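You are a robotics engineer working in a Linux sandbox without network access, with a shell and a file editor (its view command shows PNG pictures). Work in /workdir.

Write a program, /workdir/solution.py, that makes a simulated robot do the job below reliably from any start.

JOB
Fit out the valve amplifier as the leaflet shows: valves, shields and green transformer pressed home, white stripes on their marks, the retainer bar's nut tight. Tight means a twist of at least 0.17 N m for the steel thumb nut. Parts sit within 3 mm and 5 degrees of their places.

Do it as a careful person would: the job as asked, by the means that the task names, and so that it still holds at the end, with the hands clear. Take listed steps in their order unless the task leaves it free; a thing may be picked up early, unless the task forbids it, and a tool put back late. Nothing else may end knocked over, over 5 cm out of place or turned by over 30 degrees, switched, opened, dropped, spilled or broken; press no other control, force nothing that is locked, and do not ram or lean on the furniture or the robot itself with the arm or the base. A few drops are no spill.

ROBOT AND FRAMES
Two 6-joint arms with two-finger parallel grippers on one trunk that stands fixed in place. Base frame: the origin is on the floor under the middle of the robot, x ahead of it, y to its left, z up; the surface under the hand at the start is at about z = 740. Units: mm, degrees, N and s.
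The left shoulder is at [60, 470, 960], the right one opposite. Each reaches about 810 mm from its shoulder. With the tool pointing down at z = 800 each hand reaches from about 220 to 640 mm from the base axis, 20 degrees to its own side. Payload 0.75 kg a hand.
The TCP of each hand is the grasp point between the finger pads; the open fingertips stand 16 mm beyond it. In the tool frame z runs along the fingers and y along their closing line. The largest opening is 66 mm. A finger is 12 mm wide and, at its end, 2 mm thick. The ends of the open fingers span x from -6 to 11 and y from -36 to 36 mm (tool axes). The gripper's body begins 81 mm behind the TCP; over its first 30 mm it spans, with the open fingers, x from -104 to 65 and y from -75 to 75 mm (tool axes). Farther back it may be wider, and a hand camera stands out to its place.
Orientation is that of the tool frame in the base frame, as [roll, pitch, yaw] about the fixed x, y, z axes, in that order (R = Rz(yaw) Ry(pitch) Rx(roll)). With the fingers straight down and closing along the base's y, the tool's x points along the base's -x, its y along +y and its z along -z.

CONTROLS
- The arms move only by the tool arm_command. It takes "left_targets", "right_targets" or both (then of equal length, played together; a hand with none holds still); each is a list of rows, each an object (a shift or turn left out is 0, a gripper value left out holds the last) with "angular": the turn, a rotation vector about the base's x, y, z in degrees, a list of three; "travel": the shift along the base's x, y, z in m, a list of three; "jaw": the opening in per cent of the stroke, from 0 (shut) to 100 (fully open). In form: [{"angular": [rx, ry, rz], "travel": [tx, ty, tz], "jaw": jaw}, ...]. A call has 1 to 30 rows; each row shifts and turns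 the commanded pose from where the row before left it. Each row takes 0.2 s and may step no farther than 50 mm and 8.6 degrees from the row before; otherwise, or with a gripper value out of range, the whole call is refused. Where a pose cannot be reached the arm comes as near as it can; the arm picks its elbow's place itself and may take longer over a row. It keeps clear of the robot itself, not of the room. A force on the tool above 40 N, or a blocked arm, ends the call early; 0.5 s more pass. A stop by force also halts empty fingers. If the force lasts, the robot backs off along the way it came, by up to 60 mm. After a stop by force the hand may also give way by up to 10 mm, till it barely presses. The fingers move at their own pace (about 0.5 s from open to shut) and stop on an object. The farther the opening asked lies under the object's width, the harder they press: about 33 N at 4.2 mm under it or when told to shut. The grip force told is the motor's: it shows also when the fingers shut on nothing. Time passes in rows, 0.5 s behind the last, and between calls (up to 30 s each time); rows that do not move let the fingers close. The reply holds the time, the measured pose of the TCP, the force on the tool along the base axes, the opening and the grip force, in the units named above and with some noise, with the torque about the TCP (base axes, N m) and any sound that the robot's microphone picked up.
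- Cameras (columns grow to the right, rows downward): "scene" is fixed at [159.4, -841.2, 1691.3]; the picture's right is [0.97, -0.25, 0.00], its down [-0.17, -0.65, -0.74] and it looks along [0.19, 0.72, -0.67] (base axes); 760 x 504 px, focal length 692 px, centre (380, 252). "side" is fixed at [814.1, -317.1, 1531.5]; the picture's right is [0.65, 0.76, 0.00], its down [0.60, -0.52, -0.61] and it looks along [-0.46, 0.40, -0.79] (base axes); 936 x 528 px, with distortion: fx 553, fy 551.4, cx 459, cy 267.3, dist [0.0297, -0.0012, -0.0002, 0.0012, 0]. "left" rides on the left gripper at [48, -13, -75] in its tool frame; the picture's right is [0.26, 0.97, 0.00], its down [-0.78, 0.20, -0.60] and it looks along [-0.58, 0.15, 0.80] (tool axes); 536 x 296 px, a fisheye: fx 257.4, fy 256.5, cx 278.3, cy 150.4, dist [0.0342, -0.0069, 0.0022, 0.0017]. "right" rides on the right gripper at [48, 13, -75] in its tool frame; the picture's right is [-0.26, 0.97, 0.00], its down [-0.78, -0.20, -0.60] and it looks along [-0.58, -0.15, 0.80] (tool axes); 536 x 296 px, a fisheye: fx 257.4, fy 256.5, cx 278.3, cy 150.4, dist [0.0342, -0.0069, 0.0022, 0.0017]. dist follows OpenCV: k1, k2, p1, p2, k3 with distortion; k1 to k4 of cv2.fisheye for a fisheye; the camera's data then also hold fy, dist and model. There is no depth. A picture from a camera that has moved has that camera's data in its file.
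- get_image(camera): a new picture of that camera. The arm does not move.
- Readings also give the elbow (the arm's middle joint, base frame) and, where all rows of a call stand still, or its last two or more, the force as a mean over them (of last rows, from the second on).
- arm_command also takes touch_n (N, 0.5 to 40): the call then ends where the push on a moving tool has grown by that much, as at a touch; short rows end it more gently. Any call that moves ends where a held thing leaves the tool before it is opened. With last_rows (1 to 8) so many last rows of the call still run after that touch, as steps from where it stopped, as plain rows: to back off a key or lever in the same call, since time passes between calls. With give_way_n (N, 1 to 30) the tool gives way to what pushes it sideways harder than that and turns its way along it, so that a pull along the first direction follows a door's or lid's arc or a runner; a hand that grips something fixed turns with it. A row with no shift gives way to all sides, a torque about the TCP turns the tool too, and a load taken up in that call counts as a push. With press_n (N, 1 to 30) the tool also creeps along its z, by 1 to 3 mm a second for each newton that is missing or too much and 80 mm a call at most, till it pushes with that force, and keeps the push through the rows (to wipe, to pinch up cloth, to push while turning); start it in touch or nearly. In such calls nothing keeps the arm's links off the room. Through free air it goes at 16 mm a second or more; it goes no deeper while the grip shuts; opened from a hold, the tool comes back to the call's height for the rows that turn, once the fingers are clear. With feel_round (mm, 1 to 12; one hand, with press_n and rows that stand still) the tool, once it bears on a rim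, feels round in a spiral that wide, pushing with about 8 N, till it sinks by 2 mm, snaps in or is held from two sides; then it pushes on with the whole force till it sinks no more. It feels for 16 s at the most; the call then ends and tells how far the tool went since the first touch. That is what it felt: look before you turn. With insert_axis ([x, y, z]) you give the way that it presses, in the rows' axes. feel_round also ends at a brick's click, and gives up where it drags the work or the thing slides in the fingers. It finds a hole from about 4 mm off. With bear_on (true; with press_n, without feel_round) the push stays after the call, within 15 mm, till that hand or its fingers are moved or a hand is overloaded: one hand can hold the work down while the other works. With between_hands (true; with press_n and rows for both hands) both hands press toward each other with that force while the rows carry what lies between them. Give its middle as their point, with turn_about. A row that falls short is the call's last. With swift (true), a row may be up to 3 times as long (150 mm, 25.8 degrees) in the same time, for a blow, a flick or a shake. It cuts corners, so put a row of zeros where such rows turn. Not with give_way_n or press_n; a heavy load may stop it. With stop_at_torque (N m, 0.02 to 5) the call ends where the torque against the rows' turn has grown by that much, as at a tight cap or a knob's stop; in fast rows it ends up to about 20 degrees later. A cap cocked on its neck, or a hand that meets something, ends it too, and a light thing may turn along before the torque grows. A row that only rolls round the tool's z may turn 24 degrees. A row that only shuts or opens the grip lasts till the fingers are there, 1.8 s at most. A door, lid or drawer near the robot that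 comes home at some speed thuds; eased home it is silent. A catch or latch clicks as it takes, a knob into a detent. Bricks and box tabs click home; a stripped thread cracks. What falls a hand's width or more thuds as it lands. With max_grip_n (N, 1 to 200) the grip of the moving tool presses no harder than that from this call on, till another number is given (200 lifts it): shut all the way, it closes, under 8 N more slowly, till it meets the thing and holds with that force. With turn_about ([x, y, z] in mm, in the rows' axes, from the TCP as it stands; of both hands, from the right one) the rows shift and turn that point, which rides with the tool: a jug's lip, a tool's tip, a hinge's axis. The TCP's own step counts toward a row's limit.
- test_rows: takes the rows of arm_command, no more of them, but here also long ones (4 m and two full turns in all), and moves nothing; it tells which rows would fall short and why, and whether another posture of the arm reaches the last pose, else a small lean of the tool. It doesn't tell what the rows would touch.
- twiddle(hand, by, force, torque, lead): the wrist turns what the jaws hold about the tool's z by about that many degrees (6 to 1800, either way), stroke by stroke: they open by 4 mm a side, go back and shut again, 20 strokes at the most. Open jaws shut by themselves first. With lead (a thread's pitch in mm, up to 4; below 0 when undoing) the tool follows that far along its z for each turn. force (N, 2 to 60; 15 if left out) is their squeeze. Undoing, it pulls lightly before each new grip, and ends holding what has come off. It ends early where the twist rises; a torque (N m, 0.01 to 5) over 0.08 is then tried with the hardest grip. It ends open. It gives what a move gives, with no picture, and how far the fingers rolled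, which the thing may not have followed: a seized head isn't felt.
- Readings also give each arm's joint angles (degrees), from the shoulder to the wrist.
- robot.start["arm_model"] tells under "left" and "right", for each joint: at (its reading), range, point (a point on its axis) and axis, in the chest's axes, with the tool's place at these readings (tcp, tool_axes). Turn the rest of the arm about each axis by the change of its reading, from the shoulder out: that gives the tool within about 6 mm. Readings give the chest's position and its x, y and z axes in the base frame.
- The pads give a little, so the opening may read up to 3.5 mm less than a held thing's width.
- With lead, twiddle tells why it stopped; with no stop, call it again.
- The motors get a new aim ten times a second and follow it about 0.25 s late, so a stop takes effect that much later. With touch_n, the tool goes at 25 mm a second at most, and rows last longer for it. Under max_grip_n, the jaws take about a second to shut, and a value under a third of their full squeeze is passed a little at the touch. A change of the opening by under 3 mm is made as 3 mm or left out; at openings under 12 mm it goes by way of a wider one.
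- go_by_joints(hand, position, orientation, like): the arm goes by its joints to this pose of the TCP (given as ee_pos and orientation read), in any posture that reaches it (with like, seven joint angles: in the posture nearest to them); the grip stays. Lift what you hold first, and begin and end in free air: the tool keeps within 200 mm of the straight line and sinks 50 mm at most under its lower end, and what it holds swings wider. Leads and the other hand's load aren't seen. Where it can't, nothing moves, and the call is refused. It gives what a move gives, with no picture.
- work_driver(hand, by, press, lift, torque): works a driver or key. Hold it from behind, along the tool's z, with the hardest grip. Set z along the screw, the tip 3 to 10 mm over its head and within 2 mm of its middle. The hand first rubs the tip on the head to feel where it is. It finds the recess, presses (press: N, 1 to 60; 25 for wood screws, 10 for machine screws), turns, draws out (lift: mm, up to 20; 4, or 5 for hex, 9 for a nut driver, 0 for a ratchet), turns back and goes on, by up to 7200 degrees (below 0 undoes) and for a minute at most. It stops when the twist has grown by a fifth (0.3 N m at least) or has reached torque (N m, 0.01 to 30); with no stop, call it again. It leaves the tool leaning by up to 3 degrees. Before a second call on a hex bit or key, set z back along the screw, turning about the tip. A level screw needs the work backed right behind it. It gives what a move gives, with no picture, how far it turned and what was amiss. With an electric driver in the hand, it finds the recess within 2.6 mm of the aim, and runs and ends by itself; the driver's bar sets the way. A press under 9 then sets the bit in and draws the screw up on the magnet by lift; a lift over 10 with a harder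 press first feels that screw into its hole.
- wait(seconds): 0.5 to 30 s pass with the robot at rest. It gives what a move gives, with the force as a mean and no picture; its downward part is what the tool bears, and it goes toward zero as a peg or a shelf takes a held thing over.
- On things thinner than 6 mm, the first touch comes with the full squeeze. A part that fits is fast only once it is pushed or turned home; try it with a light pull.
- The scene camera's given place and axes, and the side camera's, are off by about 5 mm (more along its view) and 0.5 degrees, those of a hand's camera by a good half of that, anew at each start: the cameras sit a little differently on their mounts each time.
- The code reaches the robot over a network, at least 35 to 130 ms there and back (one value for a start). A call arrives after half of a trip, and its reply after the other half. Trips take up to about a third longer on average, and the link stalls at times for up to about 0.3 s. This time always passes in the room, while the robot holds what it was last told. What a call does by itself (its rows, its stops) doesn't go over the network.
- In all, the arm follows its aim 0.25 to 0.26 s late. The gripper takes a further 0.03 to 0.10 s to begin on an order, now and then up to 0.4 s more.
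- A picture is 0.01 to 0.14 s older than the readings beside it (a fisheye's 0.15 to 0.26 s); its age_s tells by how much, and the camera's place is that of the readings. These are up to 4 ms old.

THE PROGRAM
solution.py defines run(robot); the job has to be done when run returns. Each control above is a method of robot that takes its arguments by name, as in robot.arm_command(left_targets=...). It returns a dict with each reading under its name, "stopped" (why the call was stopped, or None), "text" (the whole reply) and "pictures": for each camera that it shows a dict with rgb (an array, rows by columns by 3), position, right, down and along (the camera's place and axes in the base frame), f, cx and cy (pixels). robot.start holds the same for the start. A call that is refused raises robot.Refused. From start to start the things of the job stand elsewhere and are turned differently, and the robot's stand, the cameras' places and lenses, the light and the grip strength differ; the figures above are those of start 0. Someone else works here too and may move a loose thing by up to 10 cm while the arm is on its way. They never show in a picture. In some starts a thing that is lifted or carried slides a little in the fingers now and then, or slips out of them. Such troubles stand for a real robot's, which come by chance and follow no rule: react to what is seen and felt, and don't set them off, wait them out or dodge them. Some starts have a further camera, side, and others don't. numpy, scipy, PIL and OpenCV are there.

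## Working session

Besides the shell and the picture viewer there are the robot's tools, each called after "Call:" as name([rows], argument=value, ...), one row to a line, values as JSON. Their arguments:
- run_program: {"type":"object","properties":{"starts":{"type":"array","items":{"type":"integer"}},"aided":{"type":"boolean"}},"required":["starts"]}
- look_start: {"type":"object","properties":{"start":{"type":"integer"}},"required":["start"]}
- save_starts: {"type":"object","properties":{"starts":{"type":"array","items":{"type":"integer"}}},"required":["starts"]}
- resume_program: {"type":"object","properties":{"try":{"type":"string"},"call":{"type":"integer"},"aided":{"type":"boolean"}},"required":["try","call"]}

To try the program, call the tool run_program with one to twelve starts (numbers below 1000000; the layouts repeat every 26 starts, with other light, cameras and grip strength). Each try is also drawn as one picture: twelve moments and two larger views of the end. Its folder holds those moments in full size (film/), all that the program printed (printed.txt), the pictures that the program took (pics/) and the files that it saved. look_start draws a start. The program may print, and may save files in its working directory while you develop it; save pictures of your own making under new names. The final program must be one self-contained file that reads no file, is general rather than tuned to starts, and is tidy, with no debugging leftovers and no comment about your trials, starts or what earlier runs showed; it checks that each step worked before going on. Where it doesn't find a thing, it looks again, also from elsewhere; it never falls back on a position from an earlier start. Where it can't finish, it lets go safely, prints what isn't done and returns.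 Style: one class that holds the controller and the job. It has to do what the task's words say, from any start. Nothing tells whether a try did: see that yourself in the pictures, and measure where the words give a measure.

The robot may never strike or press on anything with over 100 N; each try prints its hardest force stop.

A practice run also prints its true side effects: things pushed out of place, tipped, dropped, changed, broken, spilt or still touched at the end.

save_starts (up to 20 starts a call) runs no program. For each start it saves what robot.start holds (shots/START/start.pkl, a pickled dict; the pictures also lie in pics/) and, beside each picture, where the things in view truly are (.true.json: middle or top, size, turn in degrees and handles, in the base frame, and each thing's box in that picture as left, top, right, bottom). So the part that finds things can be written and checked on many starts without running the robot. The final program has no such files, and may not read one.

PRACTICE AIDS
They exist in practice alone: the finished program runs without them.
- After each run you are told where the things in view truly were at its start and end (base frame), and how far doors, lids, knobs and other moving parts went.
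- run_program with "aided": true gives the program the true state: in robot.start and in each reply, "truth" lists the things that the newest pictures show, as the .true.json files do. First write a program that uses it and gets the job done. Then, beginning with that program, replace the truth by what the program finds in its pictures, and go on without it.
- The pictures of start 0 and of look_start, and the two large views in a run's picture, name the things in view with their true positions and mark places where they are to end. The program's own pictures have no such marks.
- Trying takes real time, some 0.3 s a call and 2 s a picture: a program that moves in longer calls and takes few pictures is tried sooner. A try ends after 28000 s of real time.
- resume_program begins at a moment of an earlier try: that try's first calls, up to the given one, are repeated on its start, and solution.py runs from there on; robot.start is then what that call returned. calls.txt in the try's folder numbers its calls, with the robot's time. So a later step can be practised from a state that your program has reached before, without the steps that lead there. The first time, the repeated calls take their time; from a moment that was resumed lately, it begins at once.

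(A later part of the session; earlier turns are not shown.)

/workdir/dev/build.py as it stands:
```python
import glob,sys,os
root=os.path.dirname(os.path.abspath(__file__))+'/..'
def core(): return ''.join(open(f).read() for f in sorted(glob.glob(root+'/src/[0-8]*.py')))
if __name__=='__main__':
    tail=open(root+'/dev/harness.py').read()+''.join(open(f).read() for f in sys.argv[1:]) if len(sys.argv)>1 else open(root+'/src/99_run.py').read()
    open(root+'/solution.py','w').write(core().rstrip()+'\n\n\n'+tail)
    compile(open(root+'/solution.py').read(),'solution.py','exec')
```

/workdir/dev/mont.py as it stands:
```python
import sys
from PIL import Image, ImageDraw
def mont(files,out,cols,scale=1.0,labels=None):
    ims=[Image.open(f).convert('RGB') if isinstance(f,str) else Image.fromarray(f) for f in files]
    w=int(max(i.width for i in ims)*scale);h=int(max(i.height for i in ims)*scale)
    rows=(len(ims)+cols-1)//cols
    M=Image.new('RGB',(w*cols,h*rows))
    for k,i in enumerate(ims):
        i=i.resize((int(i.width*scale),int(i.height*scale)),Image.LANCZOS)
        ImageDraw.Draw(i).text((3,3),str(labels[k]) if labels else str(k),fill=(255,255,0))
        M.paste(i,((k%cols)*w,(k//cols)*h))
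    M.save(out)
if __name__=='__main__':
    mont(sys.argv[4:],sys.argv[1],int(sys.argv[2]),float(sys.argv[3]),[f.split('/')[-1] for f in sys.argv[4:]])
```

```bash
cd /workdir/dev; export PYTHONPATH=$PYTHONPATH:.; python3 tr5.py 048_start43 434 452; python3 tr5.py 048_start43 501 520;  python3 tr5.py 048_start45 486 511
```

```text
m10
view 4
434 l  4 cmd    3.0   -2.1   -5.0 | foot   -0.4    0.3   51.9 tilt    0.1   -0.1 | Fz  -1.6 | tq/k  -0.00   0.59  -0.28  -0.13  -0.11   0.01 gap 27.7 
435 l  4 cmd   -3.2   -1.5   -0.1 | foot    0.7   -2.7   52.5 tilt   -0.2    0.6 | Fz   1.4 | tq/k   0.10   0.60   0.05   0.20   0.24   0.09 gap 27.7 
436 l  4 cmd   -0.2    0.4   -0.0 | foot   -0.0   -2.7   52.4 tilt    0.0    0.5 | Fz   0.8 | tq/k   0.07   0.55   0.03   0.15   0.33   0.12 gap 27.7 
437 l  4 cmd    0.1    0.4   -0.0 | foot    0.5   -1.6   51.9 tilt   -0.0   -0.0 | Fz  -2.4 | tq/k   0.32   0.65  -0.27   0.14   0.36   0.13 gap 27.7 
438 l  3 cmd   -0.4    0.8   -7.4 | foot   -1.2   -1.5   46.3 tilt    0.5   -0.4 | Fz   0.1 | tq/k  -0.04   0.79  -0.10   0.12   0.28  -0.08 gap 27.7 
439 l  3 cmd   -0.3    0.7   -5.5 | foot   -2.4    0.6   39.3 tilt    0.9   -1.3 | Fz  -1.1 | tq/k   0.08   0.84  -0.23  -0.08   0.36   0.03 gap 27.7 
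440 l  5 cmd    4.4    0.2    1.8 | foot   -1.6    1.0   24.6 tilt    0.5   -0.3 | Fz  -1.9 | tq/k  -0.28  -1.42   0.18   0.07  -0.31   0.01 gap 27.7 
441 l  5 cmd    0.1    2.2  -35.0 | foot   -0.3   -0.4   11.5 tilt    0.0   -0.0 | Fz   5.4 | tq/k  -0.21   0.85   0.26  -0.28  -0.40  -0.05 gap 27.7 
442 l  4 cmd    0.4    0.2   -6.1 | foot   -0.6   -0.1    4.5 tilt    0.0   -0.0 | Fz   5.8 | tq/k  -0.21   0.95   0.28  -0.26  -0.37  -0.01 gap 27.7 
443 l  2 cmd    0.5   -0.0    1.1 | foot   -0.2    0.3    2.4 tilt   -0.2    0.1 | Fz   6.3 | tq/k  -0.38   0.86   0.42  -0.37  -0.33  -0.04 gap 27.7 
444 l  3 cmd    0.5   -1.4   -5.5 | foot    0.2    0.1    2.3 tilt   -0.3    0.1 | Fz   6.6 | tq/k  -0.22   1.46   0.13  -0.30  -0.44   0.00 gap 27.7 
445 l  3 cmd   -0.5    1.1   -3.6 | foot    0.2   -0.3    1.8 tilt   -0.3    0.2 | Fz  10.4 | tq/k  -0.22   2.35   0.41  -0.29   0.14   0.09 gap 27.7 
446 l  4 cmd   -0.3    0.7    2.9 | foot    0.2   -0.2    1.9 tilt   -0.4    0.1 | Fz   9.1 | tq/k  -0.21   1.95   0.43  -0.25   0.16   0.08 gap 27.7 
447 l  4 cmd   -4.2   -2.6   -0.1 | foot    0.1   -0.2    2.0 tilt   -0.2    0.0 | Fz   5.1 | tq/k   0.04   1.75   0.02  -0.01   0.48  -0.02 gap 27.7 
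448 l  4 cmd    5.5    0.1    0.2 | foot    0.7   -1.9    1.7 tilt   -0.5    0.3 | Fz   8.3 | tq/k  -0.29   1.64   0.22  -0.06  -0.69   0.03 gap 27.7 heard: pop 
449 l  4 cmd   -1.5    4.1   -0.1 | foot    0.1   -0.3    0.9 tilt   -0.2    0.0 | Fz   4.8 | tq/k  -0.52   1.24   0.25  -0.13   0.55  -0.06 gap 27.7 heard: snap 
450 l  4 cmd   -5.2   -3.8   -0.1 | foot   -0.1   -0.3    0.8 tilt   -0.3    0.0 | Fz   3.6 | tq/k   0.21   0.94   0.12   0.02   0.17  -0.17 gap 27.7 
451 l  5 cmd    2.1   -4.9   61.2 | foot   -0.4    0.7   32.1 tilt   -0.2   -0.2 | Fz  -8.0 | tq/k  -0.12  -1.47  -0.35   0.05   0.37  -0.04 gap 27.7 
452 image [('large v', [404.0, 61.0, 840.0], 0), ('large v', [477.0, 69.0, 840.0], 0), ('small v', [494.0, 153.0, 824.0], 0), ('small v', [546.0, 159.0, 824.0], 0), ('small v', [442.0, 148.0, 824.0], 0), ('green t', [389.0, 142.0, 823.0], 0), ('valve s', [495.0, 154.0, 866.0], 2), ('valve s', [442.0, 148.0, 823.0], 0)]
m12
view 4
501 l  4 cmd   -2.3   -2.5   -9.7 | foot    0.2   -0.5   53.7 tilt   -0.4   -0.0 | Fz   3.2 | tq/k   0.15   0.80   0.07  -0.13  -0.28  -0.04 gap 27.3 
502 l  4 cmd    0.6   -1.8    0.3 | foot    0.6   -1.2   50.9 tilt   -0.4   -0.3 | Fz  -2.1 | tq/k  -0.05   0.71  -0.30   0.12   0.34   0.05 gap 27.3 
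503 l  3 cmd   -0.5    0.4   -5.5 | foot   -1.7   -1.4   45.2 tilt    0.3   -0.4 | Fz  -0.6 | tq/k  -0.20   0.97  -0.23   0.07   0.37  -0.01 gap 27.3 
504 l  3 cmd   -0.5    0.4   -5.2 | foot   -1.9   -1.1   41.7 tilt    0.6   -0.7 | Fz  -0.4 | tq/k   0.03   0.56  -0.20  -0.00  -0.08  -0.06 gap 27.3 
505 l  5 cmd    0.9    4.2  -17.0 | foot   -0.1   -0.5   28.4 tilt   -0.5   -0.2 | Fz   4.6 | tq/k   0.16   0.70   0.21  -0.13  -0.39   0.02 gap 27.3 
506 l  5 cmd    0.8    0.4  -14.2 | foot   -0.0   -0.3   14.4 tilt   -0.6   -0.1 | Fz   5.0 | tq/k  -0.08   0.82   0.23  -0.07  -0.38  -0.01 gap 27.3 
507 l  4 cmd   -0.3    0.1   -9.4 | foot   -0.5    0.4    5.2 tilt   -0.3    0.1 | Fz   4.6 | tq/k  -0.33   0.79   0.19   0.10  -0.38   0.01 gap 27.3 
508 l  2 cmd    0.5   -0.4    1.1 | foot    0.0   -0.0    4.2 tilt   -0.4    0.3 | Fz   4.1 | tq/k  -0.21   0.59   0.23   0.06  -0.35   0.05 gap 27.3 
509 l  3 cmd   -0.0   -0.1   -6.0 | foot   -0.3    0.2    1.9 tilt   -0.5    0.3 | Fz   9.5 | tq/k  -0.27   1.57   0.50  -0.39  -0.56  -0.15 gap 27.3 
510 l  3 cmd    1.5   -1.3   -0.6 | foot   -0.2    0.1    1.9 tilt   -0.6    0.4 | Fz   6.9 | tq/k  -0.13   1.56   0.06  -0.26  -0.53  -0.12 gap 27.3 
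511 l  3 cmd   -0.0   -0.0   -1.8 | foot    0.5   -0.2    1.6 tilt   -0.7    0.4 | Fz   8.0 | tq/k  -0.26   1.83   0.06  -0.28  -0.60  -0.07 gap 27.3 
512 l  4 cmd   -0.9    2.3    1.3 | foot    0.4   -0.1    1.7 tilt   -0.6    0.4 | Fz   3.3 | tq/k  -0.20   1.25  -0.07   0.04   0.42   0.01 gap 27.3 
513 l  4 cmd   -1.7   -3.9    0.0 | foot    0.4   -0.3    1.6 tilt   -0.5    0.4 | Fz   6.0 | tq/k   0.05   1.19   0.16  -0.11  -0.46  -0.01 gap 27.3 
514 l  4 cmd    4.5    3.1    0.4 | foot    1.5   -1.0    1.4 tilt   -0.7    0.6 | Fz   8.1 | tq/k  -0.51   1.63   0.17   0.01  -0.71   0.07 gap 27.3 heard: pop 
515 l  4 cmd   -3.8    2.1   -0.4 | foot    0.6   -0.1    1.6 tilt   -0.5    0.5 | Fz   4.0 | tq/k  -0.28   1.17   0.12  -0.16   0.47  -0.09 gap 27.3 heard: snap 
516 l  4 cmd   -2.1   -5.5    0.0 | foot   -0.7   -0.9   -1.4 tilt   -0.2    0.3 | Fz   5.2 | tq/k   0.03   0.92   0.22  -0.19  -0.39  -0.15 gap 27.3 
517 l  3 cmd    3.6    4.0   -3.3 | foot   -0.5   -0.7   -4.6 tilt   -0.0    0.3 | Fz   3.7 | tq/k  -0.33   0.72   0.04   0.06  -0.46   0.04 gap 27.3 
518 l  3 cmd    0.0    0.6   -3.5 | foot   -0.5   -0.6   -7.4 tilt   -0.1    0.4 | Fz   5.3 | tq/k  -0.41   0.87   0.22  -0.04  -0.51   0.06 gap 27.3 
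519 l  3 cmd    1.4   -1.0   -1.8 | foot   -0.7   -0.6  -10.0 tilt    0.1    0.3 | Fz   5.4 | tq/k  -0.39   1.75  -0.13   0.03   0.32   0.08 gap 27.3 
520 l  3 cmd   -6.3    0.8  -13.0 | foot   -0.6   -0.6  -10.2 tilt    0.1    0.3 | Fz  12.5 | tq/k  -0.18   2.71   0.40   0.15  -0.20   0.07 gap 27.3 
m11
view 4
486 l  4 cmd    0.8   -1.0   -9.4 | foot    0.2   -1.7   49.9 tilt    0.2   -0.2 | Fz   3.4 | tq/k  -0.22   0.24   0.17   0.19  -0.45   0.06 gap 27.6 
487 l  2 cmd    0.9    2.8   24.0 | foot   -0.2   -2.0   49.9 tilt    0.3   -0.2 | Fz  -4.7 | tq/k   0.00  -0.95  -0.17  -0.12   0.36  -0.04 gap 27.6 
488 l  2 cmd    0.0    1.4    2.8 | foot   -1.2   -0.8   50.9 tilt    0.4   -0.1 | Fz  -5.9 | tq/k  -0.17  -1.56  -0.28  -0.10  -0.26   0.03 gap 27.6 
489 l  4 cmd    0.8   -3.2   -0.2 | foot   -0.1   -0.2   53.8 tilt   -0.1   -0.3 | Fz  -4.4 | tq/k   0.07  -1.40  -0.06   0.26   0.35   0.21 gap 27.3 
490 l  4 cmd    0.8    0.5    0.3 | foot    1.4    2.2   54.2 tilt   -0.8   -0.6 | Fz  -1.5 | tq/k  -0.03  -1.39   0.18   0.13   0.26   0.05 gap 27.3 
491 l  4 cmd    0.2   -0.6   -0.0 | foot    2.0    0.2   56.4 tilt   -0.7   -0.5 | Fz  -3.7 | tq/k   0.13  -1.16  -0.04   0.03   0.37   0.13 gap 27.3 
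492 l  4 cmd    0.0    0.4    0.1 | foot    1.3   -0.2   56.5 tilt   -0.4   -0.6 | Fz  -6.0 | tq/k   0.06  -1.00  -0.27   0.20   0.36   0.07 gap 27.3 
493 l  4 cmd    0.3    0.6    0.2 | foot    1.5    1.9   57.0 tilt   -0.6   -0.8 | Fz  -2.4 | tq/k   0.01  -0.93   0.03   0.17   0.37   0.15 gap 27.3 
494 l  3 cmd   -1.8   -1.1  -23.5 | foot    1.5   -0.0   56.5 tilt   -0.5   -0.5 | Fz   3.0 | tq/k   0.24   0.47   0.17  -0.09  -0.01   0.03 gap 27.3 
495 l  3 cmd   -0.6   -0.3   -6.2 | foot    0.4   -0.7   49.9 tilt   -0.0   -0.2 | Fz   0.7 | tq/k  -0.06   0.67  -0.00  -0.16   0.34  -0.07 gap 27.3 
496 l  3 cmd   -0.4   -0.2   -3.5 | foot   -0.0   -1.3   46.7 tilt    0.3   -0.0 | Fz   1.4 | tq/k   0.00   0.68  -0.01   0.07   0.03  -0.02 gap 27.3 
497 l  3 cmd   -0.5   -0.3   -4.5 | foot   -1.6   -2.2   39.5 tilt    0.9    0.3 | Fz  -0.9 | tq/k  -0.02   0.77  -0.20   0.06   0.37   0.01 gap 27.3 
498 l  5 cmd   -1.6    2.3  -18.5 | foot   -0.7    0.2   25.4 tilt    0.6    0.2 | Fz   3.8 | tq/k  -0.13   0.54   0.18   0.16  -0.36   0.03 gap 27.3 
499 l  5 cmd    1.9   -1.7  -14.0 | foot   -0.2    1.5   11.2 tilt    0.3   -0.2 | Fz   4.6 | tq/k   0.16   0.74   0.22  -0.01  -0.38   0.02 gap 27.3 
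500 l  4 cmd    0.5   -1.3   -6.5 | foot   -0.7    0.0    4.2 tilt    0.3   -0.2 | Fz   3.4 | tq/k   0.03   0.56   0.16  -0.04  -0.28  -0.08 gap 27.3 
501 l  2 cmd    0.5   -0.0    0.5 | foot   -0.7   -0.8    2.7 tilt    0.5   -0.1 | Fz   2.5 | tq/k   0.07   0.80  -0.00  -0.09   0.06  -0.07 gap 27.3 
502 l  2 cmd    0.6    0.4    0.2 | foot    0.4   -0.3    0.8 tilt    0.1   -0.4 | Fz   4.5 | tq/k   0.26   0.57   0.29  -0.12  -0.42  -0.07 gap 27.3 
503 l  3 cmd    0.0    3.1   -6.7 | foot    1.0    0.4    0.2 tilt   -0.1   -0.5 | Fz  10.9 | tq/k   0.06   2.05   0.42   0.04  -0.72  -0.09 gap 27.3 
504 l  3 cmd   -1.0   -0.9   -2.9 | foot    1.1    0.4    0.2 tilt   -0.2   -0.4 | Fz  11.4 | tq/k   0.05   2.40   0.38   0.02  -0.52  -0.05 gap 27.3 
505 l  4 cmd   -0.8    0.3    2.2 | foot    1.3    0.3    0.1 tilt   -0.3   -0.3 | Fz   9.3 | tq/k  -0.21   1.80   0.36  -0.04  -0.51  -0.07 gap 27.3 
506 l  4 cmd    2.8   -3.6    0.1 | foot    1.2    0.2    0.1 tilt   -0.1   -0.1 | Fz   5.3 | tq/k   0.26   1.80  -0.01  -0.18   0.38  -0.05 gap 27.3 
507 l  4 cmd   -2.6    5.1   -0.1 | foot    2.5    0.5   -0.8 tilt   -0.4   -0.4 | Fz  10.4 | tq/k  -0.07   1.76   0.48  -0.07  -0.79  -0.09 gap 27.3 heard: pop 
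508 l  4 cmd   -2.9   -1.9   -0.0 | foot    1.1   -0.2   -2.3 tilt    0.0   -0.1 | Fz   2.3 | tq/k  -0.50   0.87   0.06   0.01   0.54   0.04 gap 27.3 
509 l  3 cmd    2.6    1.0   -2.5 | foot    0.9    0.3   -5.1 tilt    0.1   -0.3 | Fz   4.4 | tq/k  -0.11   0.71   0.21  -0.13  -0.41   0.00 gap 27.3 
510 l  3 cmd    0.2    0.2   -3.3 | foot    1.2    0.1   -7.7 tilt    0.1   -0.3 | Fz   5.1 | tq/k  -0.26   0.79   0.25  -0.05  -0.50  -0.03 gap 27.3 
511 l  3 cmd    0.5   -0.4   -2.8 | foot    0.9   -0.0  -11.2 tilt    0.2   -0.2 | Fz   4.5 | tq/k  -0.16   0.98   0.06  -0.08  -0.37  -0.03 gap 27.3 
```

```bash
cd /workdir; grep "^dump\|====" runs/048_start43/printed.txt | cut -c1-150; cat dev/lib.py; ls runs | tail -15; df -h /workdir | tail -1
```

```text
dump survey call 67 t 87.1
dump m0 call 67 t 87.1
  #73 next_move(0) ==== large (0.0, 41.0): large at [442.,-31.,740.] left merit 7.1 lean 20 head -59 h 74 aside None t 136
dump m1 call 128 t 225.9
  #128 next_move(0) ==== small (-26.0, -41.0): small at [581.,-27.,740.] right merit 10.5 lean 35 head 43 h 27 aside [377.,-30.,740.] t 226
dump m2 call 153 t 274.3
  #153 next_move(0) ==== small (-26.0, -41.0): small at [377.,-29.,740.] left merit 10.5 lean 15 head -90 h 43 aside None t 274
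dump m3 call 198 t 349.7
  #198 next_move(0) ==== small (-78.0, -41.0): small at [526.,-200.,751.] right merit 8.5 lean 50 head -84 h 38 aside [377.,-30.,740.] t 350
dump m4 call 223 t 399.2
  #223 next_move(0) ==== small (-78.0, -41.0): small at [377.,-29.,740.] left merit 10.4 lean 10 head -98 h 43 aside None t 399
dump m5 call 262 t 461.1
  #262 next_move(0) ==== small (26.0, -41.0): small at [276.,-201.,742.] left merit 7.3 lean 45 head -91 h 43 aside None t 461
dump m6 call 300 t 517.8
  #302 next_move(0) ==== green (80.0, -41.0): green at [256.,-64.,740.] left merit 9.4 lean -5 head 52 h 54 aside None t 522
dump m7 call 332 t 565.5
  #332 next_move(0) ==== large (74.0, 41.0): large at [457.,-163.,752.] right merit 9.6 lean 40 head 81 h 44 aside None t 566
dump m8 call 377 t 637.3
  #377 next_move(0) ==== shield (26.0, -41.0): shield at [314.,158.,739.] left merit 8.9 lean 15 head -23 h 45 aside None t 637
dump m9 call 416 t 693.5
  #416 next_move(0) ==== shield (-26.0, -41.0): shield at [298.,24.,739.] left merit 9.1 lean 5 head -111 h 32 aside None t 694
dump m10 call 452 t 750.2
dump m11 call 479 t 786.4
  #479 next_move(0) ==== shield (-78.0, -41.0): shield at [287.,91.,739.] left merit 9.3 lean 15 head -114 h 32 aside None t 786
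dump m12 call 525 t 855.2
  #525 next_move(0) ==== bar (37.0, 41.0): bar at [307.,-128.,751.] left merit 6.4 lean 15 head -90 h 11 aside None t 855
dump m13 call 555 t 899.4
  #555 next_move(0) ==== nut (37.0, 41.0): nut at [305.,-35.,740.] left merit 6.2 lean 10 head -90 h 17 aside None t 899
dump m14 call 740 t 1299.5
import sys,os,pickle,time,json,glob
sys.path.insert(0,os.path.dirname(os.path.abspath(__file__)))
import build
open('/tmp/core_%d.py'%os.getpid(),'w').write(build.core())
exec(compile(build.core(),'/tmp/core_%d.py'%os.getpid(),'exec'))
from mont import mont
np.set_printoptions(precision=2, suppress=True, linewidth=170)
class Fake:
    Refused=Exception
    def __init__(s,start): s.start=start
def things(s):
    th={}
    for f in glob.glob(f'/workdir/shots/{s%26}/pics/*.true.json'):
        for t in json.load(open(f))['things']: th[(t['name'],tuple(t['centre']))]=t
    return list(th.values())
def draw(view,pts,col=(0,255,255),im=None,k=3):
    if im is None: im=cv2.resize(np.clip(view.rgb,0,255).astype(np.uint8),None,fx=k,fy=k,interpolation=cv2.INTER_CUBIC)
    for p in np.reshape(pts,(-1,2)):
        if np.all(np.abs(p)<5000): cv2.circle(im,tuple(np.rint((p+.5)*k-.5).astype(int).tolist()),1,col,-1)
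    return im
exec(open(os.path.dirname(os.path.abspath(__file__))+'/harness.py').read())
def get(path):
    F,d=load(Fake({}),path); return F,d
def slab(views,O,U,W,ur,vr,res,grid=10,gamma=.65):
    uu,vv=np.meshgrid(np.arange(*ur,res),np.arange(vr[1],vr[0],-res)); P=np.array(O,float)+uu[...,None]*U+vv[...,None]*W; ims=[]
    for v in views:
        uv=Fitter.project(v,P).astype(np.float32); ims.append(cv2.remap(v.rgb,uv[...,0],uv[...,1],cv2.INTER_CUBIC))
    im=(255*np.clip(np.median(ims,0)/255,0,1)**gamma).astype(np.uint8).copy()
    if not grid: return im
    for g in range(int(np.ceil(ur[0]/grid))*grid,int(ur[1]),grid):
        x=int(round((g-ur[0])/res)); cv2.putText(im,str(g),(x-8,12),0,.3,(0,255,255))
        for g2 in range(int(np.ceil(vr[0]/grid))*grid,int(vr[1]),grid): cv2.circle(im,(x,int(round((vr[1]-g2)/res))),1,(0,255,255),-1)
    for g in range(int(np.ceil(vr[0]/grid))*grid,int(vr[1]),grid): cv2.putText(im,str(g),(1,int(round((vr[1]-g)/res))+3),0,.3,(0,255,255))
    return im
def sideview(v,P,w,zr,res,z0=740,**k):
    d=np.r_[P[:2],0]-v.place; U=unit(np.array([d[1],-d[0],0])); return slab([v],[P[0],P[1],z0],U,UP,(-w,w),zr,res,**k)
def save(im,path='/tmp/m.png'): cv2.imwrite(path,np.ascontiguousarray(im[...,::-1]))

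KIND={'large valve': 'large', 'small valve': 'small', 'green transformer': 'green', 'valve shield': 'shield', 'steel thumb nut': 'nut', 'retainer bar': 'bar', 'valve rack':'rack','wooden rest':'rest'}
SURV=sorted(glob.glob('/workdir/runs/03[12]_start*/survey.pkl'),key=lambda p:int(p.split('start')[1].split('/')[0]))
def sno(p): return int(p.split('start')[1].split('/')[0])
def truth_in(F,s):
    th=things(s); a=[t for t in th if t['name']=='valve amplifier'][0]; dy=wrap(bearing(F.amp[1][:,0])-a['yaw']); R=spin(2,dy*.5); out=[]
    for t in th:
        if t['name'] in KIND:
            c=F.on_amp(0,1,0)*(1,1,0)+R@(np.array(t['centre'],float)-[*a['centre'][:2],0]); out.append(Record(kind=KIND[t['name']],c=c,t=t))
    return out
def overlay(v,kind,foot,frame,k=4,pad=14,gamma=.7,pose=None):
    place=v.place
    E=Fitter.outline(kind,(place-foot)@frame); uv=np.vstack([Fitter.project(v,foot+p[x]@frame.T) for p,_,_,x in E])
    im=cv2.resize((255*np.clip(v.rgb/235,0,1)**gamma).astype(np.uint8),None,fx=k,fy=k,interpolation=cv2.INTER_CUBIC); draw(v,uv,(255,0,255),im,k)
    a=np.clip(uv.min(0)-pad,0,None).astype(int)*k; b=np.clip(uv.max(0)+pad,20,None).astype(int)*k
    return im[min(a[1],im.shape[0]-8):b[1],min(a[0],im.shape[1]-8):b[0]]
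def crops(F,V,c,n=5,half=55,size=260):
    c=np.array(c,float); L=[]
    for v in V:
        uv=F.project(v,c[None]); 
        if F.sample(F.layer(v,'open'),uv)[0]>.99: L.append((np.linalg.norm(c-v.place),v))
    out=[]
    for d,v in sorted(L,key=lambda e:e[0])[:n]:
        e=unit(c-v.place); U=unit(np.cross(e,[1,0,0.01])); W=np.cross(U,e)
        out.append(slab([Record(**{**v.__dict__,'rgb':v.rgb.astype(np.float32)})],c,U,W,(-half,half),(-half,half),2*half/size,grid=0,gamma=.75))
    return out
045_start4
046_start4
047_start27
047_start29
047_start30
047_start31
047_start35
047_start36
047_start37
047_start38
047_start40
048_start42
048_start43
048_start45
048_start46
/dev/vda        252G   12G   70G  15% /
```

```bash
cd /workdir; cat src/20_see.py; sed -n 1,130p src/35_parts.py
```

```text
    # ---------------------------------------------------------------- pictures

    def look(self, arm):
        return self.make_view(arm, self.robot.get_image(camera=arm.side)["pictures"][arm.side])

    def make_view(self, arm, picture):
        left, _, right = np.linalg.svd(np.array([picture[key] for key in ("right", "down", "along")], float).T)
        place, axes = self.forward(arm, arm.joints)[:2]
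        view = Record(arm=arm, joints=arm.joints.copy(), gap=arm.gap, rgb=picture["rgb"], layers={},
                      mount=((np.array(picture["position"], float) - place) @ axes, axes.T @ left @ right),
                      focal=np.array([picture["f"], picture.get("fy", picture["f"])]),
                      centre=np.array([picture["cx"], picture["cy"]]) - 0.5, lens=np.array(picture["dist"], float))
        arm.mount, arm.view = arm.mount or view.mount, view
        self.place_view(view)
        return view

    @staticmethod
    def mounted(arm, mount=None):
        """Place and axes of a hand's camera in its tool frame."""
        place, axes = mount or arm.mount
        return place + axes @ arm.error[9:12], axes @ twist(arm.error[12:15])

    def place_view(self, view):
        view.tool = self.tool_pose(view.arm, view.joints)
        place, axes = self.mounted(view.arm, view.mount)
        view.place, view.axes = view.tool[0] + view.tool[1] @ place, view.tool[1] @ axes

    @staticmethod
    def project(view, points, pose=None):
        place, axes = pose or (view.place, view.axes)
        seen = ((points - place).reshape(-1, 3) @ axes).reshape(np.broadcast_shapes(np.shape(points), np.shape(place)))
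        off_axis = np.hypot(seen[..., 0], seen[..., 1]) + 1e-9
        angle = np.arctan2(off_axis, seen[..., 2])
        square, k = np.minimum(angle * angle, 2.0), view.lens
        bent = angle * (1 + square * (k[0] + square * (k[1] + square * (k[2] + square * k[3]))))
        return seen[..., :2] * (bent / off_axis)[..., None] * view.focal + view.centre

    @staticmethod
    def rays(view, pixels):
        flat = (np.asarray(pixels, float) - view.centre) / view.focal
        angle = bent = np.linalg.norm(flat, axis=-1) + 1e-12
        for _ in range(6):
            square, k = angle * angle, view.lens
            angle = bent / (1 + square * (k[0] + square * (k[1] + square * (k[2] + square * k[3]))))
        return np.concatenate([flat * (np.sin(angle) / bent)[..., None], np.cos(angle)[..., None]], -1) @ view.axes.T

    def on_level(self, view, pixels, height):
        rays = self.rays(view, pixels)
        return view.place + rays * ((height - view.place[2]) / np.minimum(rays[..., 2:], -0.05))

    @staticmethod
    def sample(image, pixels):
        """Reads a picture between its pixels; outside of it all is zero."""
        flat = np.clip(pixels, -9.0, 9999.0).astype(np.float32).reshape(-1, 2)
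        padded = np.concatenate([flat, np.zeros((-len(flat) % 512 or 512, 2), np.float32)]).reshape(-1, 512, 2)
        values = cv2.remap(image, padded, None, cv2.INTER_LINEAR).reshape((-1,) + image.shape[2:])
        return values[:len(flat)].reshape(pixels.shape[:-1] + image.shape[2:])

    @staticmethod
    def finger_points(gap, sections=FINGER_SECTIONS):
        """Corners of both fingers' cross sections in the tool frame."""
        one = np.array([[x, gap / 2 + y, z] for z, x0, x1, y0, y1 in sections for x in (x0, x1) for y in (y0, y1)])
        return one, one * (1, -1, 1)

    def open_area(self, view):
        """One where the picture shows the room, zero on the fingers and outside of the lens."""
        mask = np.ones(view.rgb.shape[:2], np.uint8)
        for finger in self.finger_points(view.gap):
            corners = self.project(view, finger, self.mounted(view.arm, view.mount))
            for first in range(0, len(corners) - 4, 4):
                cv2.fillConvexPoly(mask, cv2.convexHull(np.rint(corners[first:first + 8]).astype(np.int32)), 0)
        rows, columns = np.indices(mask.shape)
        mask[np.hypot(columns - view.centre[0], rows - view.centre[1]) > 1.04 * view.focal[0]] = 0
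        return cv2.erode(mask, np.ones((5, 5), np.uint8), borderValue=0).astype(np.float32)

    def layer(self, view, name):
        """A picture's colour measures, with the table's grey taken as white of brightness one."""
        if name not in view.layers:
            if name == "open":
                value = self.open_area(view)
            elif name == "grey":
                value = self.table_colour(view)
            else:
                colour = cv2.GaussianBlur(view.rgb / self.layer(view, "grey"), (0, 0), 0.6)
                red, green, blue = cv2.split(colour)
                total = red + green + blue + 0.15
                value = {"light": lambda: total / 3.15,
                         "any": lambda: np.sqrt(colour + 0.05),
                         "edge": lambda: self.edge_ways(np.sqrt(colour + 0.05)),
                         "vivid": lambda: 3.0 * np.ptp(colour, axis=2) / total + np.maximum(0.6 - total / 3.15, 0.0),
                         "white": lambda: np.minimum(np.minimum(red, green), blue),
                         "red": lambda: 3.0 * (red - green - 1.5 * np.maximum(green - blue, 0.0)) / total,
                         "green": lambda: 3.0 * (green - red - np.maximum(blue - 0.8 * green, 0.0)) / total,
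                         "warm": lambda: 3.0 * (red - blue) / total}[name]()
            view.layers[name] = value
        return view.layers[name]

    @staticmethod
    def edge_ways(colour):
        """Which way the edges face at each pixel, faint ones too, as cosine and sine of twice their angle."""
        slopes = cv2.Sobel(colour, -1, 1, 0, scale=0.125) + 1j * cv2.Sobel(colour, -1, 0, 1, scale=0.125)
        ways = np.sum(slopes ** 2, axis=2) / (np.sum(np.abs(slopes) ** 2, axis=2) + 0.03 ** 2)
        return cv2.GaussianBlur(np.dstack([ways.real, ways.imag]).astype(np.float32), (0, 0), 1.2)

    def step(self, view, name, inner, outer):
        """By how much a layer falls from pixels inside of an outline to pixels outside of it."""
        image, sign = self.layer(view, name.lstrip("-")), -1.0 if name[0] == "-" else 1.0
        if "edge" in name:
            ways, (x, y) = self.sample(image, (inner + outer) / 2), np.moveaxis(unit(outer - inner), -1, 0)
            return sign * (ways[..., 0] * (x * x - y * y) / 2 + ways[..., 1] * x * y)
        fall = self.sample(image, inner) - self.sample(image, outer)
        return np.linalg.norm(fall, axis=-1) if name == "any" else sign * fall

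    def table_colour(self, view):
        """The commonest greyish colour among the pixels that look at the bench."""
        rows, columns = np.mgrid[0:view.rgb.shape[0]:4, 0:view.rgb.shape[1]:4]
        spots = self.on_level(view, np.stack([columns, rows], -1), TABLE)
        colours = cv2.blur(view.rgb.astype(np.float32), (3, 3))[::4, ::4]
        usable = (self.layer(view, "open")[::4, ::4] > 0) & (np.ptp(colours, axis=2) < 0.36 * colours.max(2)) & (colours.max(2) > 50)
        bench = usable & (spots[..., 0] > 245) & (spots[..., 0] < 650) & (np.abs(spots[..., 1] - self.middle) < 215)
        if bench.sum() < 300:
            return view.arm.grey
        colours = colours[bench]
        logs = np.log(colours)
        tint = np.column_stack([logs[:, 1] / 0.2, (logs[:, 0] - logs[:, 2]) / 0.05, (logs[:, 0] - logs[:, 1]) / 0.04])
        seeds = tint[::len(tint) // 60]
        alike = np.linalg.norm(tint - seeds[:, None], axis=2) < 1.2
        view.arm.grey = np.median(colours[alike[alike.sum(1).argmax()]], axis=0)
        return view.arm.grey

    def find_edges(self, view, name, pixels, normals, reach, least):
        """Along each normal, where a layer falls most steeply; and whether it does so clearly."""
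        steps = np.arange(-reach - 0.5, reach + 0.51, 0.5)
        fall = self.step(view, name, *(pixels[:, None] + (steps[:, None] + half) * normals[:, None] for half in (-0.5, 0.5)))
        best = np.clip(np.argmax(fall * np.exp(-0.4 * (steps / reach) ** 2), axis=1), 1, len(steps) - 2)
        before, peak, after = (fall[np.arange(len(best)), best + shift] for shift in (-1, 0, 1))
        fine = np.clip(0.5 * (before - after) / np.minimum(before - 2 * peak + after, -1e-6), -1, 1)
        return pixels + normals * (steps[best] + 0.5 * fine)[:, None], (peak > least) & (peak >= 0.93 * np.maximum(before, after))

    def trace(self, view, points, outward, name, least, reach, pose=None, masked=True):
        """Finds the edges that belong to outline points, on which a layer falls in the outward direction."""
        along, across = outward
        pixels = self.project(view, points, pose)
        tangents = unit(self.project(view, points + 0.1 * along, pose) - pixels)
        normals = tangents[:, ::-1] * (1, -1)
        normals *= np.sign(np.sum(normals * (self.project(view, points + 0.1 * across, pose) - pixels), axis=1))[:, None]
        found, clear = self.find_edges(view, name, pixels, normals, reach, least)
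        usable = self.layer(view, "open") if masked else np.ones(view.rgb.shape[:2], np.float32)
        shown = self.sample(usable, pixels) > 0.99
        return found, normals, clear & shown & (self.sample(usable, found + normals) > 0.99), shown

    def edge_misses(self, tracks, place, axes):
        """By how many pixels the outline points of a thing at this pose miss the edges found for them."""
        return np.concatenate([np.sum((self.project(view, place + points @ axes.T) - found) * normals, axis=1) for view, points, found, normals in tracks])

    @staticmethod
    def adjust(misfit, start, mean, spread, noise, rounds=3):
        """Robust least squares with a prior; gives the values, the data's information and the misfits."""
        values = np.array(start, float)
        for _ in range(rounds):
            misses = misfit(values)
            slopes = np.column_stack([(misfit(values + step) - misses) / 0.01 for step in 0.01 * np.eye(len(values))])
            change = np.zeros(len(values))
            for _ in range(4):
                weights = 1.0 / (noise ** 2 + (misses + slopes @ change) ** 2 / 2.0)
                information = slopes.T @ (slopes * weights[:, None])
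                change = np.linalg.solve(information + np.diag(spread ** -2.0), (mean - values) / spread ** 2 - slopes.T @ (weights * misses))
            values = values + change
        return values, information, misfit(values)


    # ---------------------------------------------------------------- finding the parts

    @staticmethod
    def outline(kind, eye):
        """For each piece of a thing seen from `eye`: outline points, the ways along and out, and which are exposed."""
        ahead = unit(LOOKS[kind][0][0].mean(0) - eye)
        aside = unit(np.cross(ahead, (0.01, 0.02, 1.0)))
        basis = np.column_stack([aside, np.cross(ahead, aside)])

        def flat(points):
            return (100.0 * (points - eye) @ basis / ((points - eye) @ ahead)[:, None]).astype(np.float32)

        hulls = [points[cv2.convexHull(flat(points), returnPoints=False)[:, 0]] for points, *_ in LOOKS[kind]]
        edges = []
        for hull, (_, name, count, _) in zip(hulls, LOOKS[kind]):
            loop = np.vstack([hull, hull[:1]])
            run = np.append(0.0, np.cumsum(np.linalg.norm(np.diff(flat(loop), axis=0), axis=1)))
            stops = (np.arange(count) + 0.5) * run[-1] / count
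            points = np.column_stack([np.interp(stops, run, column) for column in loop.T])
            along = unit(np.diff(loop, axis=0))[np.searchsorted(run, stops) - 1]
            across = unit(np.cross(along, points - eye))
            across *= np.sign(np.sum(across * (points - hull.mean(0)), axis=1))[:, None]
            exposed = np.full(count, np.ptp(hull[:, 2]) > 0.1 or unit(eye - hull.mean(0))[2] > 0.25)
            for other, look in zip(hulls, LOOKS[kind]):
                if other is not hull and (look[1] == name == "-light" or look is LOOKS[kind][0] and look[1] == "edge" and name != "-edge"):
                    exposed &= [cv2.pointPolygonTest(flat(other), spot, True) < 0.0 for spot in flat(points + 1.5 * across).tolist()]
            edges.append((points, along, across, exposed))
        return edges

    def showing(self, views, point):
        """The views that have a point near enough and within their open area."""
        return [view for view in views if np.linalg.norm(view.place - point) < 480.0 and self.sample(self.layer(view, "open"), self.project(view, point[None]))[0] > 0.99]

    def consensus(self, views, name, points, share=0.5):
        """A quantile of what the views show of a layer at each point; infinite where none sees it."""
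        values = np.full((len(views),) + points.shape[:-1], np.inf, np.float32)
        for row, view in zip(values, views):
            pixels = self.project(view, points)
            seen = (self.sample(self.layer(view, "open"), pixels) > 0.99) & (np.linalg.norm(points - view.place, axis=-1) < 480.0)
            row[seen] = self.sample(self.layer(view, name), pixels[seen])
        values.sort(0)
        ranks = np.rint(share * np.maximum(np.isfinite(values).sum(0) - 1, 0)).astype(int)
        return np.take_along_axis(values, ranks[None], 0)[0]

    def match(self, views, kind, feet, frames, grain, solids):
        """How clearly the outline of a thing shows in the views at each of these poses."""
        middle = UP * np.vstack([look[0] for look in LOOKS[kind]])[:, 2].max() / 2
        slopes = np.arange(-85.0, 90.0, 10.0) if kind not in ("bar", "rack") else np.full(18, 89.0)
        if kind not in self.outlines:
            self.outlines[kind] = [self.outline(kind, middle + 300.0 * spin(1, -slope)[:, 0]) for slope in slopes]
        middles = feet + frames @ middle
        total, weight = np.zeros(len(feet)), np.full(len(feet), 0.5)
        for view in views:
            far = np.linalg.norm(middles - view.place, axis=1)
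            seen = np.flatnonzero((self.sample(self.layer(view, "open"), self.project(view, middles)) > 0.99) & (far < 480.0))
            seen = seen[self.in_sight(view.place, middles[seen], solids)]
            eyes = unit(np.einsum("ni,nij->nj", view.place - middles[seen], frames[seen]))
            bins = np.minimum(np.degrees(np.arcsin(eyes[:, 2])) // 10 + 9, 17).astype(int)
            facing = frames[seen] @ spin(2, bearing(eyes) * (slopes[0] < 0))
            score, count = np.zeros(len(seen)), np.zeros(len(seen))
            for index, (_, name, _, _) in enumerate(LOOKS[kind]):
                points, _, across, exposed = (np.array(column)[:, ::2] for column in zip(*(edges[index] for edges in self.outlines[kind])))
                pairs = np.concatenate([points - grain * across, points + grain * across], 1)[bins]
                pixels = self.project(view, feet[seen, None] + pairs @ np.swapaxes(facing, 1, 2))
                step = self.step(view, name, *np.split(pixels, 2, 1)) - 0.05 * (name == "any")
                usable = exposed[bins] & np.logical_and(*np.split(self.sample(self.layer(view, "open"), pixels) > 0.99, 2, 1))
                score += np.sum(np.clip(step / 0.3, -1.0, 1.0) * usable, axis=1)
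                count += usable.sum(1)
            trust = (300.0 / far[seen]) ** 2 / 25.0
            total[seen] += trust * score
            weight[seen] += trust * count
        return total / weight

    def fit(self, views, kind, foot, frame, spread, reaches=(5, 3, 2), pivot=0.0, solids=None, basis=np.eye(3)):
        """Fits a thing's pose to its edges, from a guess that may be off by `spread` (shifts along a basis, turns about a pivot)."""
        centre, pieces = foot + frame @ (pivot * UP if np.ndim(pivot) == 0 else pivot), np.eye(len(LOOKS[kind]))

        def posed(values):
            turn = twist(basis @ values[3:6])
            return centre + basis @ values[:3] + turn @ (foot - centre), turn @ frame

        values, spread = np.zeros(6 + len(pieces)), np.append(spread, np.full(len(pieces), 0.5))
        for reach in reaches:
            place, axes = posed(values)
            tracks, swells, expected = [], [], 0
            for view in views:
                scale = view.focal[0] / np.linalg.norm(place + axes @ LOOKS[kind][0][0].mean(0) - view.place)
                for (points, along, across, exposed), (_, name, _, slack), piece in zip(self.outline(kind, (view.place - place) @ axes), LOOKS[kind], pieces):
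                    spots, weight = place + points @ axes.T, 1.0 / np.hypot(1.0, 2.0 * slack * scale)
                    found, normals, clear, shown = self.trace(view, spots, (along @ axes.T, across @ axes.T), name, 0.035, reach + round(slack * scale))
                    if solids is not None:
                        exposed = exposed & self.in_sight(view.place, spots, solids)
                    if kind in STRIPES:
                        exposed = exposed & ((np.abs(bearing(points)) > 40.0) | (np.abs(along[:, 2]) < 0.7))
                    use = clear & exposed
                    expected += np.sum(shown & exposed)
                    tracks.append((view, points[use], found[use], weight * normals[use]))
                    swells.append(np.tile(weight * scale * piece, (use.sum(), 1)))
            swells = np.vstack(swells)
            values, _, misses = self.adjust(lambda values: self.edge_misses(tracks, *posed(values)) + swells @ values[6:],
                                            values, 0.0 * values, spread / 2.0, 0.25 * reach, 2)
        foot, frame = posed(values)
        share = np.sum(np.abs(misses) < 1.0) / max(expected, 20)
        score = self.match(views, kind, foot[None], frame[None], 2.0 if len(views) > 2 else 1.5, () if solids is None else solids)[0] + share / 2
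        return Record(foot=foot, frame=frame, share=share, score=score, change=values)

    @staticmethod
    def grid(xs, ys, height):
        return np.stack([*np.meshgrid(xs, ys, indexing="ij"), np.full((len(xs), len(ys)), height)], -1)

    def find_bench(self, views):
        """Finds the bay between the two tapes, the bench's front edge and the foot of the leaflet."""
        xs, ys = np.arange(200.0, 800.0, 3.0), self.amp[0][1] + np.arange(-480.0, 400.0, 2.0)
        light = np.minimum(self.consensus(views, "light", self.grid(xs, ys, TABLE)), 2.0)
        ridge = np.clip(light - np.maximum(np.roll(light, 6, 1), np.roll(light, -6, 1)), 0.0, 0.2)[(xs > 290) & (xs < 650)].mean(0)
        pairs = np.interp(ys - BAY_HALF, ys, ridge) + np.interp(ys + BAY_HALF, ys, ridge)
        self.middle = ys[np.argmax(pairs * (np.abs(ys - self.amp[0][1]) < 170.0))]
        bay = light[:, np.abs(ys - self.middle) < 170.0]
        self.front = xs[np.argmax(np.mean(np.abs(bay - 1.0) < 0.22, axis=1) > 0.5)]
        paper = (np.mean(bay > 1.15, axis=1) > 0.3) & (xs > 600.0)
        self.back = xs[paper.argmax()] - 4.0 if paper.any() else 740.0

    def home_in(self, views, kind, foot, frame, step, count, solids):
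        """The best match among the poses a few steps aside of this one; the nearer ones are preferred a little."""
        tell, steps = TELLTALES[kind][0], step * np.arange(-count, count + 1.0)
        turns = np.arange(-15.0, 16.0, 5.0) if frame[2, 2] < 0.7 else np.arange(-4.0, 5.0, 2.0) if kind == "bar" else np.zeros(1)
        frames = np.tile(spin(2, turns) @ frame, (len(steps) ** 2, 1, 1))
        shifts = np.repeat(self.grid(steps, steps, 0.0).reshape(-1, 3), len(turns), axis=0)
        feet = foot + shifts + tell * (frame[:, 2] - frames[:, :, 2])
```

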